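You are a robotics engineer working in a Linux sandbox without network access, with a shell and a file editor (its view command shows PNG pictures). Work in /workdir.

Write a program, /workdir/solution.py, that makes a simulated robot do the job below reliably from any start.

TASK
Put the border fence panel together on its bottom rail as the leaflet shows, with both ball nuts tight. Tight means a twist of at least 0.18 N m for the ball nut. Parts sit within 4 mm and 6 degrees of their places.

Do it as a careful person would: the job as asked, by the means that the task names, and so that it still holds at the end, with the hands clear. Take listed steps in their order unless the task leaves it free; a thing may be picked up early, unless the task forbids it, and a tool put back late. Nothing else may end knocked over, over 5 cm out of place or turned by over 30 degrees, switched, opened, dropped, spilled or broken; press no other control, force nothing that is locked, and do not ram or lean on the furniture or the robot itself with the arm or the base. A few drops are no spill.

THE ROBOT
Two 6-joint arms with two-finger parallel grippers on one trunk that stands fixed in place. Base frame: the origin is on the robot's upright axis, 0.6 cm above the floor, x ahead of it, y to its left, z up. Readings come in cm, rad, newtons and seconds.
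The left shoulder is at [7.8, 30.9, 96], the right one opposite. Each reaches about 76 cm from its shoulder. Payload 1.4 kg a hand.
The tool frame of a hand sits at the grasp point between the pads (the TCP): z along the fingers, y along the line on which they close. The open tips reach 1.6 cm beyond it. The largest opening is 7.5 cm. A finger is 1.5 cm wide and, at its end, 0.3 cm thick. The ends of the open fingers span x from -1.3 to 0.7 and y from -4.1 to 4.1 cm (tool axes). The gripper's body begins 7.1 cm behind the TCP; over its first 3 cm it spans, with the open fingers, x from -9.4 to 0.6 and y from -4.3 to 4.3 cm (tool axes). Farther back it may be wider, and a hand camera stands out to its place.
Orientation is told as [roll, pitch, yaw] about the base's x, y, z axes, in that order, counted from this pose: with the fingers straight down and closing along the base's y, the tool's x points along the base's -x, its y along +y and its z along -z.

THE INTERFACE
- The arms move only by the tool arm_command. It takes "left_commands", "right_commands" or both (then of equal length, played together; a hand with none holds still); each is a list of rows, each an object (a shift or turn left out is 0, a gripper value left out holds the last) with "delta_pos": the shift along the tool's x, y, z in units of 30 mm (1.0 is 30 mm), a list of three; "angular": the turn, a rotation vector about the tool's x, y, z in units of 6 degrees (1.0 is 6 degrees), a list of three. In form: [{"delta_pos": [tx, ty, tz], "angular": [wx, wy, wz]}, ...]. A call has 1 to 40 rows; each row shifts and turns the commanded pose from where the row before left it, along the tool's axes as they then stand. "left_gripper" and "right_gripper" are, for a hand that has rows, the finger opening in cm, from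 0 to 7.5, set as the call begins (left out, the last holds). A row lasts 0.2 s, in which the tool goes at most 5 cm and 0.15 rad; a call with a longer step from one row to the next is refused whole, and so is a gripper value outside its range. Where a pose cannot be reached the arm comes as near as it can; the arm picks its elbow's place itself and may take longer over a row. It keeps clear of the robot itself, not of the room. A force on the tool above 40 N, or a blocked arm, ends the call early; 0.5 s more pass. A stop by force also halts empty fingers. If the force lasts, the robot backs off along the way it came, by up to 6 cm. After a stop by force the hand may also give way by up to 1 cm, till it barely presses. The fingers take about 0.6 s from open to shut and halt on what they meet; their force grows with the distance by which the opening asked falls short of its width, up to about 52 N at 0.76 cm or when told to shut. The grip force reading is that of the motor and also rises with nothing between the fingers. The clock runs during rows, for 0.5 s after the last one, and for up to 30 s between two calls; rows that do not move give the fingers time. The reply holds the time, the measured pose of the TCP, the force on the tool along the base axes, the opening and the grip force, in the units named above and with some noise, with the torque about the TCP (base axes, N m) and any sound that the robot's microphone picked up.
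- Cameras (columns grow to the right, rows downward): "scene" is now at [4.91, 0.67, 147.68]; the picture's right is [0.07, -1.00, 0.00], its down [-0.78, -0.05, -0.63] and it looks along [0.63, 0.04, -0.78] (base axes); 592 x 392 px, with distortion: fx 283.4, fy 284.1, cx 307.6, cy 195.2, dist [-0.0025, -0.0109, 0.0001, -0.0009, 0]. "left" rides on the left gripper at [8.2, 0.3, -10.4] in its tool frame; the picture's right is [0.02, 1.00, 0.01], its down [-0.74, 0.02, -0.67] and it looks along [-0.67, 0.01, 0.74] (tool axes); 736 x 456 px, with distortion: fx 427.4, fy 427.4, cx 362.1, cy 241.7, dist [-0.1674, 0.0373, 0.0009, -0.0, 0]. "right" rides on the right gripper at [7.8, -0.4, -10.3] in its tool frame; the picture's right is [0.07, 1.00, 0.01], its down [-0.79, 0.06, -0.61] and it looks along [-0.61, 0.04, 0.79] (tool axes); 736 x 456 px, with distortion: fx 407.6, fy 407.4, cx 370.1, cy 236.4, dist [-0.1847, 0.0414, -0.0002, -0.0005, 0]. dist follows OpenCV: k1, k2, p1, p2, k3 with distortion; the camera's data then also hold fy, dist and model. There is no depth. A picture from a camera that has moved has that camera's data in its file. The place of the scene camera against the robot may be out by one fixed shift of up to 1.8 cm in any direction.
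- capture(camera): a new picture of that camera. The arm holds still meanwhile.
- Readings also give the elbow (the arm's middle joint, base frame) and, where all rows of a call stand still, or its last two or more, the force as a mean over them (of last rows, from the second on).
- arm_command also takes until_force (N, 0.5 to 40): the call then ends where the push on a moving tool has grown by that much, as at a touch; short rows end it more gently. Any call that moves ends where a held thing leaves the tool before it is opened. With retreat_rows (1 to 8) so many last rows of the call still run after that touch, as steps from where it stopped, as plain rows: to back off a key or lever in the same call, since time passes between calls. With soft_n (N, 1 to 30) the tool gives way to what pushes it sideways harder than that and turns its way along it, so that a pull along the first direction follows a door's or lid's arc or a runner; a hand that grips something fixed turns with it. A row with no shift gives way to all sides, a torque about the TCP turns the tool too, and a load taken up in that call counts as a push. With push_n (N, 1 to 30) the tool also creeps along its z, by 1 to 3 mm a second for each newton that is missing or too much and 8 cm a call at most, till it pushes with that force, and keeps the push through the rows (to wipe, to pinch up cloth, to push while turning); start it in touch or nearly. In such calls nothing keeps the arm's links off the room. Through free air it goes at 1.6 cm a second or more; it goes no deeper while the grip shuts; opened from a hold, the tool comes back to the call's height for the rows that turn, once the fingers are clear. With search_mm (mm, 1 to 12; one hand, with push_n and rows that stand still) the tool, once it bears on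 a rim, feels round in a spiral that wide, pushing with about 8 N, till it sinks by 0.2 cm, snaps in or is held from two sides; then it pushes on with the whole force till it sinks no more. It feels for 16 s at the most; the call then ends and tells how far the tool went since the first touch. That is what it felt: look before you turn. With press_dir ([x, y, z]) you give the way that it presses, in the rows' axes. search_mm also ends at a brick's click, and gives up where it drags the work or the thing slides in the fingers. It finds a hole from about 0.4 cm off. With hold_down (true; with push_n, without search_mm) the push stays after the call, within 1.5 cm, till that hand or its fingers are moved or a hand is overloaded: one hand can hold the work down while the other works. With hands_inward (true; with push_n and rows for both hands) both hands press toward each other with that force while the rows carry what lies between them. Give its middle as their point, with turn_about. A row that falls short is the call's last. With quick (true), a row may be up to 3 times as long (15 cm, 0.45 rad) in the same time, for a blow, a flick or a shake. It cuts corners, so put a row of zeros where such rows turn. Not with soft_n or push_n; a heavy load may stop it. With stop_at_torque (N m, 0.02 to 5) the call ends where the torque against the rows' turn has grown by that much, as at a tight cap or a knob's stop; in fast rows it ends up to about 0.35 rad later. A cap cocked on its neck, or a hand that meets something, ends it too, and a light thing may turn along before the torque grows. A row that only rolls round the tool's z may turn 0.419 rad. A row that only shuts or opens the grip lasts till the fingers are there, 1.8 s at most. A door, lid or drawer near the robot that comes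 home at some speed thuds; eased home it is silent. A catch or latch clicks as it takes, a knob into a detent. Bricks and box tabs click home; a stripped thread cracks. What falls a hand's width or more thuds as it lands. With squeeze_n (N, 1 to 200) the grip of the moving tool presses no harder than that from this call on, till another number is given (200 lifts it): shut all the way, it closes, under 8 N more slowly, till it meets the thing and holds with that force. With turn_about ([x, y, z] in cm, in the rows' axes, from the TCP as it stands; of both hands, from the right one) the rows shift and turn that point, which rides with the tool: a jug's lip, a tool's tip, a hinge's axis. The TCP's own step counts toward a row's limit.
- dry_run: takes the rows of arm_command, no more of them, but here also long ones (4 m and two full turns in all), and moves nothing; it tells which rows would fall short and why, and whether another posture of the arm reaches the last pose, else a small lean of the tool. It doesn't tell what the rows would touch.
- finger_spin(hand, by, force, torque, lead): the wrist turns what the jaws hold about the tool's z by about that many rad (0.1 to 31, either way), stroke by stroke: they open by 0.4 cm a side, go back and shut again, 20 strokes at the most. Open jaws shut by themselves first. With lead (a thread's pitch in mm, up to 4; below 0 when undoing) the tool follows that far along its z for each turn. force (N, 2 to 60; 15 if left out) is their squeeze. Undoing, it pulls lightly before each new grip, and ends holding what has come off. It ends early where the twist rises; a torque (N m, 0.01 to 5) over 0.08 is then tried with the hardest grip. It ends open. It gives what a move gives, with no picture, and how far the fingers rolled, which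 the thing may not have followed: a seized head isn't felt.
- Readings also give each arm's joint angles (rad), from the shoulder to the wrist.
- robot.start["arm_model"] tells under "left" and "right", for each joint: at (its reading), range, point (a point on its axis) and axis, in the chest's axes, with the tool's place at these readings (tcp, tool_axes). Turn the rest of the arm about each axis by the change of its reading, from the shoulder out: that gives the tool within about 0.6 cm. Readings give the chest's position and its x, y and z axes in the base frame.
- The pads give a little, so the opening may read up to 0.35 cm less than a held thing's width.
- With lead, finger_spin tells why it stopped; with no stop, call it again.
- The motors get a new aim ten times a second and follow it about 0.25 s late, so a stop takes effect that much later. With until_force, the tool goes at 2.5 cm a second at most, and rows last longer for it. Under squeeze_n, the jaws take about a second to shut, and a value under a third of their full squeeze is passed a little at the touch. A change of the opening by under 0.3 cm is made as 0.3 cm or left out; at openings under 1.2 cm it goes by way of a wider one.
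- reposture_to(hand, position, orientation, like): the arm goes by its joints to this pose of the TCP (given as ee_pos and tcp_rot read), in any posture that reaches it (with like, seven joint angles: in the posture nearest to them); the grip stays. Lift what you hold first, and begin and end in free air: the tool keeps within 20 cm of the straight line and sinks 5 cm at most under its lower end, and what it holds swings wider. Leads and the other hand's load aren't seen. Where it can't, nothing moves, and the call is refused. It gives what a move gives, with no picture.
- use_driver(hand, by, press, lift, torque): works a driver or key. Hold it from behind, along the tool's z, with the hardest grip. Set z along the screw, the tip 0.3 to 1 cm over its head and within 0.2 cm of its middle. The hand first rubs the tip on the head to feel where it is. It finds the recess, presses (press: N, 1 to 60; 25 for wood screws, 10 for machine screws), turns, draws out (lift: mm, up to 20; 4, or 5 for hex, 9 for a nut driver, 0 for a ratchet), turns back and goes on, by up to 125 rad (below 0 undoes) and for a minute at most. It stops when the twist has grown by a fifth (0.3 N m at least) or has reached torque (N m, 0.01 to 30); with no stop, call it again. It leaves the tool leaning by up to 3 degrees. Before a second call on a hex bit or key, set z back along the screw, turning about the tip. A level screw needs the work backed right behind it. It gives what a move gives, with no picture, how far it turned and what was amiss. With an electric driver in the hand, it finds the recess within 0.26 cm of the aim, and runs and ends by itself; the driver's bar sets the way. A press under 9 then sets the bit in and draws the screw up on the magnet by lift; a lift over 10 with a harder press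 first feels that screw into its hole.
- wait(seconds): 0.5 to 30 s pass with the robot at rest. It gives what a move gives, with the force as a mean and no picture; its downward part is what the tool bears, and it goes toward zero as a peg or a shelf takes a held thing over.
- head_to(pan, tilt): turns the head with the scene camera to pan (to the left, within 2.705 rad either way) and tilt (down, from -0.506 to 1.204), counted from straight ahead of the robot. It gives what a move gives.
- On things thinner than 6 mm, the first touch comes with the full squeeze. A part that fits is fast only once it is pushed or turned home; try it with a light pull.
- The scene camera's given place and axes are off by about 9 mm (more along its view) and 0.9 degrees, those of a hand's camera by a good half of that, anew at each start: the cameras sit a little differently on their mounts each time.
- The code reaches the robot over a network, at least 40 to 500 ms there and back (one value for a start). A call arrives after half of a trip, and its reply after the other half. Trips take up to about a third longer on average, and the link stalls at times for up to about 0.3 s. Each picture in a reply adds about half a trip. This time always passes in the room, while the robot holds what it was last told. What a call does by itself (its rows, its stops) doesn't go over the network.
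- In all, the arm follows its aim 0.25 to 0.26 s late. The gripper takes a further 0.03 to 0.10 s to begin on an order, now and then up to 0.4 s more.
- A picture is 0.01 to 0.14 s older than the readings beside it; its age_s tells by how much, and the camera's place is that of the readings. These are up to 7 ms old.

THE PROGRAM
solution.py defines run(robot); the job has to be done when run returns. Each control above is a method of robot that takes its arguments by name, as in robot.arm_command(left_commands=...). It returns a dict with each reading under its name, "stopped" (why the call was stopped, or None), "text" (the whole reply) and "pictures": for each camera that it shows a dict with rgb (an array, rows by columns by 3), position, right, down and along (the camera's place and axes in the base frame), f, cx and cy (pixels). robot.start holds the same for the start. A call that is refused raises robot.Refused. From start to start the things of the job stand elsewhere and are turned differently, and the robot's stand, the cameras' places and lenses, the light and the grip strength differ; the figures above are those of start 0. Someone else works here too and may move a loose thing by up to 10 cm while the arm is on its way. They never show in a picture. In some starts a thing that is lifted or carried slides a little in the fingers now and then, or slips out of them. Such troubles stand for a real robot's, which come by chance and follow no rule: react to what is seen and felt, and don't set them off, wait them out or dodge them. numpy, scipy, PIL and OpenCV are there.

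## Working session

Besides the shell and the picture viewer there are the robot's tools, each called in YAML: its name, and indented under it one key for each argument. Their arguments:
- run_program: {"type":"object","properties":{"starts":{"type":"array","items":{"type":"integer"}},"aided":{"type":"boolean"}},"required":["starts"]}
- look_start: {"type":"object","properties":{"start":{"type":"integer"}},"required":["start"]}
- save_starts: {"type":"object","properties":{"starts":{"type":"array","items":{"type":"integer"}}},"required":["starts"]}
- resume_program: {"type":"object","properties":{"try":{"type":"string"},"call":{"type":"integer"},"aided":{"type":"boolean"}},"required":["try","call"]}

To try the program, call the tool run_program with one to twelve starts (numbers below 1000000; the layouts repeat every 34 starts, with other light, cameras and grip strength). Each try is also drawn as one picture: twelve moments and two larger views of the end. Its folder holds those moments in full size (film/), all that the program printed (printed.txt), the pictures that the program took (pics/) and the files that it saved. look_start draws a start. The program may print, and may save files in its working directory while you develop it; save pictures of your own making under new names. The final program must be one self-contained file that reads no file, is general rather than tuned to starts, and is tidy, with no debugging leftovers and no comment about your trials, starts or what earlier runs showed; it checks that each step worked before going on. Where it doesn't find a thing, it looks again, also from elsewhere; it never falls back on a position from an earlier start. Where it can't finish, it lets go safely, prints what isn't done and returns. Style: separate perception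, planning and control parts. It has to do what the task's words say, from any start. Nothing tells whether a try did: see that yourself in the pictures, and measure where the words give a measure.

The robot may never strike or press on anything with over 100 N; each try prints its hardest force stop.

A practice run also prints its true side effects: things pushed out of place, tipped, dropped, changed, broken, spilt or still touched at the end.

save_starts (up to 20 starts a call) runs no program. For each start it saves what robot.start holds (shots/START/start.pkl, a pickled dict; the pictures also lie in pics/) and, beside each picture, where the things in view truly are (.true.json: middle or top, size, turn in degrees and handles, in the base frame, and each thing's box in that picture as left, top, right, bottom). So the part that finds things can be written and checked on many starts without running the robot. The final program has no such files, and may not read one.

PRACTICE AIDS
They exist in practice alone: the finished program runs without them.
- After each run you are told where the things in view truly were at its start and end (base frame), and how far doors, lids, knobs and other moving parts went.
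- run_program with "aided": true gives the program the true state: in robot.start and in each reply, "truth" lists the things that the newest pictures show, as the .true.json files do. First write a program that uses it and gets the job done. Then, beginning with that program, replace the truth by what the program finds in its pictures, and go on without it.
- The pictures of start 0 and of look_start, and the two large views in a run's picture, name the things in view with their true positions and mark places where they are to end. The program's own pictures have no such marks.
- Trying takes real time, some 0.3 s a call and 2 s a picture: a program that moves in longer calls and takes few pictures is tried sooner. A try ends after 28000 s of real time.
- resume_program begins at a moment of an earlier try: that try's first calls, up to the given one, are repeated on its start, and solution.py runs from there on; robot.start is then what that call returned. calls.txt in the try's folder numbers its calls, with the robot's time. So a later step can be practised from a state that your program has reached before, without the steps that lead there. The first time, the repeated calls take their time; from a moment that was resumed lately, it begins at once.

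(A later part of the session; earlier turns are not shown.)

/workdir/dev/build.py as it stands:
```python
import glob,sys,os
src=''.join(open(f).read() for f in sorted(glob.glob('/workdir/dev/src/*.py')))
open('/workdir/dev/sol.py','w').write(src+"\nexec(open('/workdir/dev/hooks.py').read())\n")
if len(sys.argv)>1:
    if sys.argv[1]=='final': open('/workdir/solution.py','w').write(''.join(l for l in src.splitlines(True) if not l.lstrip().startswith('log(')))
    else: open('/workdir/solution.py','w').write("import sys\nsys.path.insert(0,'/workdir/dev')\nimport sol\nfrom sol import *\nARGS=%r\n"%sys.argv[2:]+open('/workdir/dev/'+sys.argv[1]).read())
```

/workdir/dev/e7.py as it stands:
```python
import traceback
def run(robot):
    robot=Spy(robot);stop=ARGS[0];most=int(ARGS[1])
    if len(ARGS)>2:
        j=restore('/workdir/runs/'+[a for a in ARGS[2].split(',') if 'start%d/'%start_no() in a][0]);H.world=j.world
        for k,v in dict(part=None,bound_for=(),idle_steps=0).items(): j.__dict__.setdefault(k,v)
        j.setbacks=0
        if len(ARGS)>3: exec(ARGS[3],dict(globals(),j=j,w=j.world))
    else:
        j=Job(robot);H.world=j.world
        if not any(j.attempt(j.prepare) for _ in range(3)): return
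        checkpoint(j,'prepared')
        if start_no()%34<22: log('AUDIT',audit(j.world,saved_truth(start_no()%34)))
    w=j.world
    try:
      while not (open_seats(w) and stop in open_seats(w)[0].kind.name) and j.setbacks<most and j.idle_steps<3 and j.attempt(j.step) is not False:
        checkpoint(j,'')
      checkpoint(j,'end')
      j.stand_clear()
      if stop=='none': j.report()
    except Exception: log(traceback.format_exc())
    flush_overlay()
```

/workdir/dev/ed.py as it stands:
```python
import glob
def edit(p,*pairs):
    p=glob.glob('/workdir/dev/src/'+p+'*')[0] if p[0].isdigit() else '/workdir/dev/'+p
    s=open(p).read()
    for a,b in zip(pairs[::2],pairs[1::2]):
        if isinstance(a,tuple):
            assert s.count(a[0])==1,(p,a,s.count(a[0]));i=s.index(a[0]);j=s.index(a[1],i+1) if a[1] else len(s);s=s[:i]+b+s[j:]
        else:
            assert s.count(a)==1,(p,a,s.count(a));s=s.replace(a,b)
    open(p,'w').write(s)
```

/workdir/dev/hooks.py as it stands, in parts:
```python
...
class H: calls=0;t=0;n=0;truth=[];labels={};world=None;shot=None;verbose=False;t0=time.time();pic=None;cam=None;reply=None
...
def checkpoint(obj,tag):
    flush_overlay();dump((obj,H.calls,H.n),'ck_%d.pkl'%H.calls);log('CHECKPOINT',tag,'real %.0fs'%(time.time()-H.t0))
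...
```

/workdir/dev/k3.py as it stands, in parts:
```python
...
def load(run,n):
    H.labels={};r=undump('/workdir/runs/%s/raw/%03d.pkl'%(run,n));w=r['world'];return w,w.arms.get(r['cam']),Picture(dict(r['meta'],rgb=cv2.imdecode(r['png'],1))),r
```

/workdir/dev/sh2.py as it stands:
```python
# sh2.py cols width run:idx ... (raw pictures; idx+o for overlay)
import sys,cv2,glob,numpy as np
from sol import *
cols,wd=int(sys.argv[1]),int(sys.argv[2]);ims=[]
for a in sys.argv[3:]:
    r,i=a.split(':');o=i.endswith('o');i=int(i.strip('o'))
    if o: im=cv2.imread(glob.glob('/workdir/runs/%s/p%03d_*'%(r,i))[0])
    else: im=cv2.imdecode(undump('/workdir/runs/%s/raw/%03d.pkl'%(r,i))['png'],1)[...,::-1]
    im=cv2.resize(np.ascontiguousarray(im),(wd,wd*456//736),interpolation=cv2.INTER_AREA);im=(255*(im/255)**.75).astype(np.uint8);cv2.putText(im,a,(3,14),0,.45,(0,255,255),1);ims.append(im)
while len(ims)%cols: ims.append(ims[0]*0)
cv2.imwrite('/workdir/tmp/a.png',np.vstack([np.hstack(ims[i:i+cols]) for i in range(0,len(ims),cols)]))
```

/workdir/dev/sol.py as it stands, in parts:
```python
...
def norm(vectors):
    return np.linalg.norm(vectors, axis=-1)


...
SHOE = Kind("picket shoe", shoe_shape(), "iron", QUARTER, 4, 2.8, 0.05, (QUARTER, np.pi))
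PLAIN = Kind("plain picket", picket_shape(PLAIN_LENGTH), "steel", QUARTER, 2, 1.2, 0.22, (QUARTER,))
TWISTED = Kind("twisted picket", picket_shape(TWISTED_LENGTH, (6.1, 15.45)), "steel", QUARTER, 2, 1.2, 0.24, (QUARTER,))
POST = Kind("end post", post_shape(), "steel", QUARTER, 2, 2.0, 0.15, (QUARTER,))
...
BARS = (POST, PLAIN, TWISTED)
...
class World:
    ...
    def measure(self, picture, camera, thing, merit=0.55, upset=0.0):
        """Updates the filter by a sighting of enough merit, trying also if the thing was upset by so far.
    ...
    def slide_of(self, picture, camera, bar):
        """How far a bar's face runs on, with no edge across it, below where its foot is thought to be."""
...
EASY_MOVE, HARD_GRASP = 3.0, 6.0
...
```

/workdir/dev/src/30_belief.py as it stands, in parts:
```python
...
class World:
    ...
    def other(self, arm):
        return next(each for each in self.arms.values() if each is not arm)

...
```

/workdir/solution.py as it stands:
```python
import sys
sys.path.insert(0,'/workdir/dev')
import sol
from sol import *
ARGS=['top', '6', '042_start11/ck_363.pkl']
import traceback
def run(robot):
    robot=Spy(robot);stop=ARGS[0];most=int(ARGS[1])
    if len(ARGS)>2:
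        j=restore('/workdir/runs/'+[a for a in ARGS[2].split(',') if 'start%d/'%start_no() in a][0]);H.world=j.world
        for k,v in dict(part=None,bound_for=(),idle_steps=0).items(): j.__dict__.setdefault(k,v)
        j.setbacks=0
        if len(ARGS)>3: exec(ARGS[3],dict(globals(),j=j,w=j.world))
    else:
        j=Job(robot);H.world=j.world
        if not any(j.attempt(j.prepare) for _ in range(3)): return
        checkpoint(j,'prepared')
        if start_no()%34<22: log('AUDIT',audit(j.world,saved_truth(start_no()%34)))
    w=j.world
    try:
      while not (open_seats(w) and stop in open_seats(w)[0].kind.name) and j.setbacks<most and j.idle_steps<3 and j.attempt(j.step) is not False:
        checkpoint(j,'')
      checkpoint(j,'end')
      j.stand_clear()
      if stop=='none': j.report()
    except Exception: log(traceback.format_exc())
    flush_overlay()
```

```bash
cd /workdir/dev; grep -E "MOVE|SETBACK|PUT" ../runs/043_start11/log.txt | cut -c1-200; ./R 043_start11 420 470 xxx 160 | tail -32
```

```text
[364 0] MOVE SHOVE picket shoe left [77.86 32.17 73.95] cost 12.2 hold [-2.95  0.97  2.4 ] tilt 66 open 1.3 [69.26 29.51 73.16]
[380 796] MOVE picket shoe left [68.49 29.24 73.95] cost 17.8 hold [ 0.63 -0.36  1.79] tilt 34 open 4.4 [35.    9.   73.12]
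[392 814] MOVE picket shoe left [68.31 29.11 77.6 ] cost 16.0 hold [ 0.54 -0.01  1.69] tilt 33 open 3.7 [41.    5.   73.12]
[402 833] PUT picket shoe None true [ -6.22 -13.02   0.85] yaw -39 tilt 0 | believed [ -6.2  -13.08   0.87] yaw -38.8 lean 0.1
[403 833] MOVE picket shoe left [40.96  4.97 73.99] cost 6.1 hold [-0.18  0.66  1.81] tilt 32 open 4.4 8.4
[416 852] MOVE picket shoe left [41.14  5.17 77.32] cost 16.0 hold [0.   0.79 1.8 ] tilt 33 open 3.7 [40.   34.   73.97]
[425 869] PUT picket shoe None true [-37.17 -13.     1.81] yaw -24 tilt 0 | believed [-37.21 -13.41   1.79] yaw -23.8 lean 0.4
[426 869] MOVE picket shoe left [40.06 34.   74.89] cost 5.1 hold [-0.21  0.77  1.75] tilt 38 open 4.4 8.4
[436 882] MOVE picket shoe left [40.42 33.7  78.46] cost 16.0 hold [0.   1.   1.79] tilt 38 open 3.7 [39.   37.   73.97]
[446 893] PUT picket shoe None true [-40.51 -13.95   1.81] yaw 6 tilt 0 | believed [-40.38 -14.44   1.74] yaw 6.8 lean 0.5
[447 893] MOVE picket shoe left [39.03 36.94 74.85] cost 16.1 hold [-0.36 -0.    1.88] tilt 16 open 4.2 [40.   60.   73.12]
[457 910] MOVE picket shoe left [39.06 36.75 78.31] cost 16.0 hold [-0.44 -0.    2.  ] tilt 16 open 3.7 [41.   49.   73.13]
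[467 922] PUT picket shoe None true [-53.24 -11.8    0.85] yaw 18 tilt 0 | believed [-53.13 -12.38   0.82] yaw 18.7 lean 0.4
[468 922] MOVE picket shoe left [40.74 48.94 73.99] cost 5.8 hold [-0.18  0.66  1.81] tilt 32 open 4.4 8.4
[478 938] MOVE picket shoe left [40.93 48.66 77.33] cost 16.0 hold [0.01 0.92 1.65] tilt 31 open 3.7 [36.   46.   73.13]
[487 949] PUT picket shoe None true [-50.22 -16.92   0.85] yaw 19 tilt 0 | believed [-50.13 -17.41   0.89] yaw 19.8 lean 0.1
[488 949] MOVE picket shoe left [36.1  46.04 74.06] cost 6.9 hold [-0.18  0.67  1.81] tilt 32 open 4.4 8.4
[500 964] MOVE picket shoe left [36.33 45.72 77.4 ] cost 16.0 hold [-0.01  1.16  1.87] tilt 32 open 3.7 [37.   49.   73.13]
[510 976] PUT picket shoe None true [-53.39 -15.85   0.85] yaw 13 tilt 0 | believed [-53.35 -16.43   0.89] yaw 13.7 lean 0.2
[511 976] MOVE picket shoe left [36.95 49.07 74.07] cost 6.1 hold [-0.18  0.67  1.81] tilt 32 open 4.4 8.4
[523 991] MOVE picket shoe left [36.86 48.76 77.46] cost 16.0 hold [-0.    0.62  1.77] tilt 29 open 3.7 [38.   48.   73.13]
[533 1002] PUT picket shoe None true [-52.39 -14.82   0.85] yaw 15 tilt 0 | believed [-52.2  -15.4    0.83] yaw 15.4 lean 0.2
[534 1002] MOVE picket shoe left [37.94 48.01 74.01] cost 6.3 hold [-0.18  0.67  1.81] tilt 32 open 4.4 8.4
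[544 1016] MOVE picket shoe left [38.   48.17 77.67] cost 16.0 hold [0.01 0.53 1.77] tilt 30 open 3.7 [39.   53.   73.13]
[555 1028] PUT picket shoe None true [-57.58 -13.68   0.85] yaw 15 tilt 0 | believed [-57.45 -14.23   0.85] yaw 15.1 lean 0.1
[556 1028] MOVE picket shoe left [38.93 52.95 74.03] cost 6.4 hold [-0.18  0.67  1.81] tilt 32 open 4.4 8.4
[567 1041] MOVE picket shoe left [39.17 52.92 77.62] cost 16.0 hold [0.   0.85 1.8 ] tilt 32 open 3.7 [35.   49.   73.13]
[577 1054] PUT picket shoe None true [-53.35 -17.99   0.85] yaw 1 tilt 0 | believed [-53.35 -18.58   0.88] yaw 1.6 lean 0.1
[578 1054] MOVE picket shoe left [34.94 49.03 74.06] cost 16.1 hold [0.   0.05 1.86] tilt 2 open 4.2 [40.   27.   73.97]
[589 1068] MOVE picket shoe left [34.91 48.91 77.67] cost 16.0 hold [ 0.01 -0.    1.84] tilt 2 open 3.7 [39.   46.   73.13]
[598 1082] PUT picket shoe None true [-50.11 -13.83   0.85] yaw 32 tilt 0 | believed [-50.06 -14.42   0.85] yaw 32.4 lean 0.1
[599 1082] MOVE picket shoe left [38.9  46.02 74.02] cost 7.7 hold [ 0.18 -0.66  1.81] tilt 32 open 4.4 8.4
[608 1100] MOVE picket shoe left [39.07 45.88 77.56] cost 16.0 hold [ 0.   -0.87  1.85] tilt 33 open 3.7 [38.   12.   73.13]
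[618 1120] PUT picket shoe None true [-13.89 -15.84   0.85] yaw -12 tilt 0 | believed [-13.73 -16.02   0.91] yaw -11.4 lean 0.2
[619 1120] MOVE picket shoe left [38.08 11.98 74.04] cost 8.7 hold [ 0.18 -0.67  1.81] tilt 32 open 4.4 8.4
[628 1132] MOVE picket shoe left [37.87 12.81 77.35] cost 16.0 hold [-0.   -1.06  1.91] tilt 32 open 3.7 [34.   52.   73.13]
[638 1152] PUT picket shoe None true [-56.69 -18.83   0.85] yaw 20 tilt 0 | believed [-56.51 -19.45   0.84] yaw 20.5 lean 0.1
[639 1152] MOVE picket shoe left [34.09 51.97 74.04] cost 16.1 hold [0.   0.09 1.86] tilt 4 open 4.2 [42.   54.   73.13]
[649 1165] MOVE picket shoe left [33.92 51.81 77.56] cost 16.0 hold [-0.01  0.1   1.74] tilt 3 open 3.7 [41.   50.   73.13]
[659 1180] PUT picket shoe None true [-54.31 -11.66   0.85] yaw -33 tilt 0 | believed [-54.37 -12.17   0.84] yaw -32.6 lean 0.1
[660 1180] MOVE picket shoe left [40.96 50.09 74.01] cost 16.1 hold [ 0.   -0.04  1.86] tilt 2 open 4.2 [36.    0.   73.13]
[671 1194] MOVE picket shoe left [41.16 50.03 77.36] cost 16.0 hold [-0.01  0.08  1.75] tilt 2 open 3.7 [38.    1.   73.14]
[681 1210] PUT picket shoe None true [ -2.17 -16.25   0.85] yaw 26 tilt 0 | believed [ -2.02 -16.27   0.84] yaw 26.6 lean 0.6
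[682 1210] MOVE picket shoe left [38.08  1.02 73.97] cost 7.3 hold [ 0.18 -0.68  1.8 ] tilt 33 open 4.4 8.4
[693 1225] MOVE picket shoe left [37.94  1.52 77.39] cost 16.0 hold [-0.01 -0.81  1.71] tilt 32 open 3.7 [34.   55.   73.14]
[704 1245] PUT picket shoe None true [-59.58 -18.95   0.85] yaw 16 tilt 0 | believed [-59.5  -19.58   0.84] yaw 16.8 lean 0.1
[705 1245] MOVE picket shoe left [33.95 54.76 74.03] cost 6.7 hold [-0.18  0.67  1.81] tilt 32 open 4.4 8.4
[715 1263] MOVE picket shoe left [33.83 54.82 77.38] cost 16.0 hold [0.   0.88 1.76] tilt 31 open 3.7 [37.   46.   73.14]
[725 1279] PUT picket shoe None true [-50.39 -15.74   0.85] yaw 3 tilt 0 | believed [-50.23 -16.33   0.81] yaw 3.4 lean 0.3
[726 1279] MOVE picket shoe left [37.15 46.15 73.99] cost 5.8 hold [-0.18  0.67  1.81] tilt 32 open 4.4 8.4
[736 1292] MOVE picket shoe left [37.12 46.02 77.24] cost 16.0 hold [0.01 0.78 1.77] tilt 32 open 3.7 [39.   47.   73.14]
[745 1302] PUT picket shoe None true [-51.18 -13.69   0.85] yaw 10 tilt 0 | believed [-51.25 -14.3    0.81] yaw 10.5 lean 0.2
[746 1302] MOVE picket shoe left [39.03 47.13 73.99] cost 16.2 hold [ 0.   -0.09  1.86] tilt 4 open 4.2 [40.   58.   73.14]
[755 1315] MOVE picket shoe left [39.13 47.02 77.43] cost 16.0 hold [ 0.02 -0.15  1.75] tilt 3 open 3.7 [43.   54.   73.14]
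[764 1328] PUT picket shoe None true [-58.6   -9.16   0.85] yaw -26 tilt 0 | believed [-58.63  -9.7    0.94] yaw -25.9 lean 0.3
[765 1328] MOVE picket shoe left [43.21 54.13 74.1 ] cost 16.1 hold [0.83 0.   1.73] tilt 40 open 4.2 [36.   53.   73.14]
[774 1343] MOVE picket shoe left [43.3  53.99 77.46] cost 16.0 hold [0.81 0.   1.83] tilt 42 open 3.7 [35.    6.   73.14]
[783 1358] PUT picket shoe None true [ -7.5  -19.06   0.85] yaw -45 tilt 0 | believed [ -7.37 -19.23   0.88] yaw -44.4 lean 0.1
[784 1358] MOVE picket shoe left [35.21  5.98 74.  ] cost 9.6 hold [-0.18  0.66  1.81] tilt 32 open 4.4 8.4
[796 1376] MOVE picket shoe left [35.49  6.24 77.39] cost 16.0 hold [0.   1.1  1.88] tilt 32 open 3.7 [34.   59.   73.14]
[805 1393] PUT picket shoe None true [-64.05 -18.68   0.85] yaw 29 tilt 0 | believed [-63.96 -19.3    0.86] yaw 29.3 lean 0.2
[420 864]    settle 0 0.58 [ 0.09  0.06 -0.12] -> [ 0.09  0.06 -0.12] F [-4.4 -2.3  1.5]
[425 869] PUT picket shoe None true [-37.17 -13.     1.81] yaw -24 tilt 0 | believed [-37.21 -13.41   1.79] yaw -23.8 lean 0.4
[425 869] pic 101 left d0.03/0.13 sh:0.99/11 ba:0.76/4
[425 869] CHECKPOINT  real 796s
[426 869] MOVE picket shoe left [40.06 34.   74.89] cost 5.1 hold [-0.21  0.77  1.75] tilt 38 open 4.4 8.4
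[426 869] pic 102 scene  !bo:0.89/2 !ba:0.71/1 !bo:0.90/0 !pu:0.81/6 !fi:0.88/0 !nu:0.96/0 !pl:0.90/1 !fi:0.77/0 !fi:0.93/0 !nu:0.93/0 !sh:0.84/0 !fi:0.84/0
[429 874]    settle 0 0.68 [-0.13  0.08 -0.03] -> [-0.13  0.08 -0.03] F [ 4.16  2.1  -1.45]
[429 874] pic 103 left d0.05/0.13 sh:0.99/8 ba:0.88/7 pl:0.96/1
[431 877]    settle 1 0.87 [-0.02 -0.05 -0.26] -> [ 0.07  0.08 -0.03] F [-1.1 -0.1  0.6]
[436 882] pic 104 left d0.04/0.12 sh:0.93/9 ba:0.74/1 pl:0.97/4
[436 882] CHECKPOINT  real 812s
[436 882] MOVE picket shoe left [40.42 33.7  78.46] cost 16.0 hold [0.   1.   1.79] tilt 38 open 3.7 [39.   37.   73.97]
[439 885] pic 105 left d0.08/0.13 sh:0.96/3 ba:0.90/11
[440 887]    settle 0 0.54 [-0.04  0.07 -0.11] -> [-0.04  0.07 -0.11] F [-2.2 -2.1  1.7]
[446 893] PUT picket shoe None true [-40.51 -13.95   1.81] yaw 6 tilt 0 | believed [-40.38 -14.44   1.74] yaw 6.8 lean 0.5
[446 893] pic 106 left d0.04/0.13 sh:0.98/11 ba:0.91/9
[446 893] CHECKPOINT  real 826s
[447 893] MOVE picket shoe left [39.03 36.94 74.85] cost 16.1 hold [-0.36 -0.    1.88] tilt 16 open 4.2 [40.   60.   73.12]
[447 893] pic 107 scene  !bo:0.90/2 !ba:0.74/2 !bo:0.89/0 !pu:0.82/7 !fi:0.89/0 !nu:0.95/0 !pl:0.96/1 !fi:0.77/0 !fi:0.93/0 !nu:0.93/0 !sh:0.85/1 !fi:0.84/0
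[450 901] pic 108 left d0.08/0.13 bo:0.99/2 sh:1.00/4 ba:0.78/8 po:0.99/8 pl:0.86/1 sh:0.96/0 pl:0.90/1
[451 902]    settle 1 0.64 [-0.11 -0.24  0.03] -> [-0.01  0.12  0.03] F [ 2.5  0.7 -1.3]
[452 905]    settle 0 0.92 [ 0.05  0.03 -0.1 ] -> [ 0.05  0.03 -0.1 ] F [-1.4 -2.   1.8]
[457 910] pic 109 left d0.06/0.12 bo:0.98/3 sh:0.97/3 ba:0.73/6 po:0.99/5 pl:0.80/2 sh:0.97/0 pl:0.89/0
[457 910] CHECKPOINT  real 843s
[457 910] MOVE picket shoe left [39.06 36.75 78.31] cost 16.0 hold [-0.44 -0.    2.  ] tilt 16 open 3.7 [41.   49.   73.13]
[460 913] pic 110 left d0.08/0.14 sh:0.98/2 ba:0.96/3
[461 915]    settle 0 0.86 [ 0.07 -0.14 -0.18] -> [ 0.07 -0.14 -0.18] F [ 1.7 -0.5  0.5]
[467 922] PUT picket shoe None true [-53.24 -11.8    0.85] yaw 18 tilt 0 | believed [-53.13 -12.38   0.82] yaw 18.7 lean 0.4
[467 922] pic 111 left d0.06/0.14 sh:1.00/4 ba:0.95/2
[467 922] CHECKPOINT  real 857s
[468 922] MOVE picket shoe left [40.74 48.94 73.99] cost 5.8 hold [-0.18  0.66  1.81] tilt 32 open 4.4 8.4
[468 922] pic 112 scene  !bo:0.90/3 !ba:0.71/2 !bo:0.94/0 !pu:0.81/7 !fi:0.88/0 !nu:0.95/0 !pl:0.89/1 !fi:0.77/0 !fi:0.93/0 !nu:0.93/0 !sh:0.87/0 !fi:0.84/0
```

```bash
cd /workdir/dev; python3 - <<'E'
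from ed import edit
edit('53',
"""    if seat.kind in (SHOE, *BARS):
        return seat is next(""",
"""    if seat.kind is POST:
        return not any(other.kind is SHOE and abs(other.x - seat.x) < 6 for other in waiting)
    if seat.kind in (SHOE, *BARS):
        return seat is next(""",
"""        near = [other for other in loose if other.kind not in (part.kind, PLAIN, TWISTED)
                and norm((other.centre - part.centre)[:2]) < 18 and hindered > HARD_GRASP - 1]
""",
"""        near = [other for other in loose if other.kind not in (part.kind, PLAIN, TWISTED) and hindered > HARD_GRASP - 1
                and norm((other.centre - part.centre)[:2]) < (35 if other.kind is POST else 18)]
""")
E
python3 build.py; export OMP_NUM_THREADS=1; (timeout 560 python3 h5.py 0 1 21 3 > /tmp/h5a.txt 2>&1 &) ; timeout 560 python3 h5.py 0 11; cat /tmp/h5a.txt; grep -n "def slide_of" -A32 src/30_belief.py
```

```text
11 [53  0] 136s SKIP picket shoe[array([78., 32.])] | post l 1.0 [48 33]->[43 53] | DRAG shoe l 18.6 [77 32]->[69 36] | shoe l 3.1 [69 36]->[ 37 -15]
1 [42  3] 31s post l 1.0 [37 39]->[20 65] | shoe l 4.7 [41 39]->seat | finial r 4.3 [53  0]->seat
21 [ 43 -14] 30s post l 1.0 [47 20]->[42 47] | shoe l 4.6 [52 21]->seat | post l 1.1 [42 47]->[37 25]
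3 [48  3] 23s post l 1.1 [41 41]->[32 32] | rail r 3.0 [ 49 -19]->[34  1] | NONE bud finial[]
496:    def slide_of(self, picture, camera, bar):
497-        """How far a bar's face runs on, with no edge across it, below where its foot is thought to be."""
498-        eye, half = apply(inverse(bar.pose), camera.pose[:3, 3]), bar.kind.width / 2
499-        face, heights = bar.pose @ turn(Z, QUARTER * round(np.arctan2(eye[Y], eye[X]) / QUARTER)), np.arange(1, -4, -0.05)
500-        points = apply(face, shift(half, half * np.array([[-0.4], [0], [0.4]]), heights)[..., :3, 3] * bar.size)
501-        shown = self.in_view(picture, camera.pose, camera.parent, points.reshape(-1, 3), [bar]).reshape(3, -1).all(axis=0)
502-        pixels = picture.project(apply(inverse(camera.pose), points))
503-        light = np.log(picture.sample(pixels) + 15)
504-        span = int(np.clip(3.3 / norm(np.diff(pixels[1], axis=0)).mean(), 2, 16))
505-        is_end = (np.median(np.abs(light[:, span:] - light[:, :-span]).mean(axis=2), axis=0) > 0.08) | ~shown[span:]
506-        return 0.25 - heights[is_end.argmax() + span // 2]
507-
508-    def tie(self, part, camera, fit):
509-        """Notes no more of a sighting than the part's heading, and that it lies on that line of sight."""
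510-        eye, axes = camera.pose[:3, 3], part.pose[:3, :3]
511-        sight = apply(part.pose @ from_twist(fit.change), part.shape.centre * part.size) - eye
512-        spot = eye + sight * (part.centre - eye)[2] / sight[2]
513-        place = shift(*spot) @ turn(Z, axes[2] @ fit.change[3:6]) @ shift(*-part.centre) @ part.pose
514-        part.local = inverse(part.parent.pose) @ place
515-        across = np.linalg.svd((sight @ axes)[None])[2][1:]
516-        self.constrain(across @ self.relative_rows(part, camera)[:3], [0, 0], [0.4, 0.4])
```

```bash
cd /workdir/dev; export OMP_NUM_THREADS=1; cat k3.py | head -30; python3 - <<'E'
import pickle
h=pickle.load(open('/workdir/tmp/held.pkl','rb'));print(len(h),h[:3])
E
```

```text
from sol import *
import sys
def load(run,n):
    H.labels={};r=undump('/workdir/runs/%s/raw/%03d.pkl'%(run,n));w=r['world'];return w,w.arms.get(r['cam']),Picture(dict(r['meta'],rgb=cv2.imdecode(r['png'],1))),r
802 [('036_start0', 25, True, 'picket shoe', np.float64(-0.06717466919948123)), ('036_start0', 26, True, 'picket shoe', np.float64(-0.07107085869136398)), ('036_start0', 30, True, 'picket shoe', np.float64(-0.08450038569528573))]
```

```bash
cd /workdir/dev; export OMP_NUM_THREADS=1; cat > m2.py <<'E'
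from k3 import *
import pickle
h=[x for x in pickle.load(open('/workdir/tmp/held.pkl','rb')) if x[3] in ('plain picket','twisted picket','end post') and x[0].startswith('042')]
print(len(h));n=0
for run,i,own,name,dz in h:
    w,arm,pic,r=load(run,i);bar=w.load
    if not bar: continue
    w.measure(pic,arm.camera,w.rail,.62);f=w.measure(pic,arm.camera,bar,.5,True)
    if f and f.merit>.5:
        s=w.slide_of(pic,arm.camera,bar);n+=1
        if s>.3 or abs(dz)>.45: print(run,i,own,name,'%.2f %.2f'%(dz,s))
print(n)
E
timeout 550 python3 m2.py
```

```text
165
042_start21 57 True plain picket 2.68 -0.70
042_start21 58 True plain picket 2.57 -0.70
042_start21 59 False plain picket 2.56 0.10
042_start21 60 True plain picket 2.25 -0.70
042_start21 61 False plain picket 2.21 -0.65
042_start21 62 False plain picket 2.20 -0.65
042_start21 63 True plain picket 2.28 -0.70
042_start21 64 False plain picket 2.29 -0.60
042_start21 65 False plain picket 2.29 -0.65
042_start21 66 True plain picket 2.21 -0.70
042_start21 67 False plain picket 2.24 -0.65
042_start21 68 False plain picket 2.25 -0.55
042_start21 69 True plain picket 2.22 -0.70
042_start21 70 False plain picket 2.23 0.00
042_start21 71 True plain picket 1.85 -0.70
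042_start21 72 False plain picket 1.83 0.95
042_start21 73 False plain picket 1.54 0.30
042_start21 74 True plain picket 1.39 -0.70
042_start21 75 False plain picket 1.42 0.45
042_start21 76 False plain picket 1.42 0.65
042_start21 77 True plain picket 1.42 -0.70
042_start21 78 False plain picket 1.41 0.15
042_start21 79 False plain picket 1.29 0.45
042_start34 71 True plain picket 0.72 -0.70
042_start34 72 True plain picket 0.91 -0.70
042_start34 73 False plain picket 0.74 0.10
164
```

```bash
cd /workdir/dev; python3 sh2.py 2 700 042_start21:57o 042_start21:59o 042_start21:72o 042_start34:73o
```

```text
(no output)
```

View /workdir/tmp/a.png

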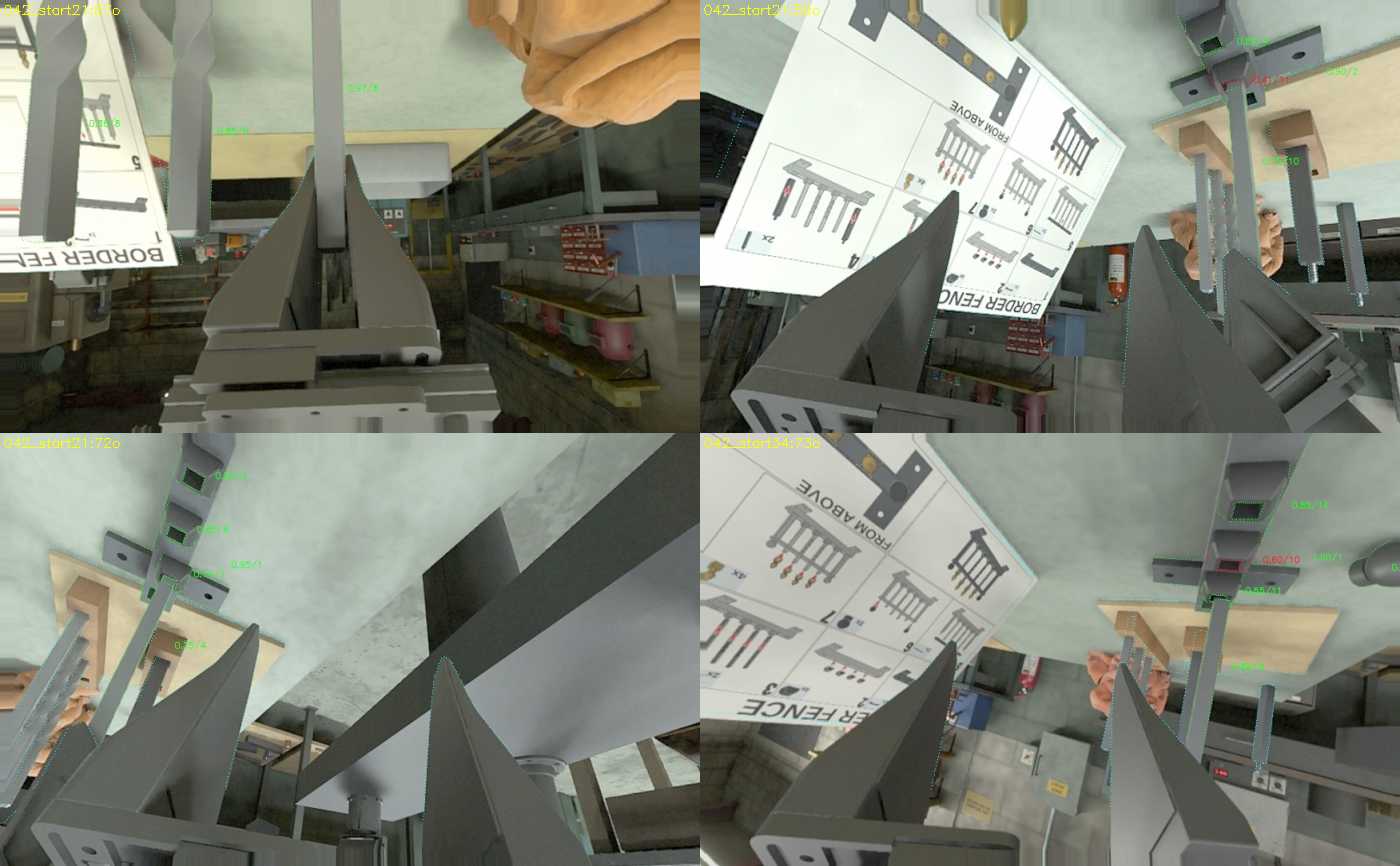

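```bash
cd /workdir/dev; python3 - <<'E'
from ed import edit
edit('e7.py',"        checkpoint(j,'prepared')","        H.world=j.world;checkpoint(j,'prepared')")
E
python3 build.py e7.py none 10; rm -rf src_v5; cp -r src src_v5; df -h /workdir | tail -1; du -sh ../runs
```

```text
/dev/vda        252G   12G   70G  14% /
9.7G	../runs
```

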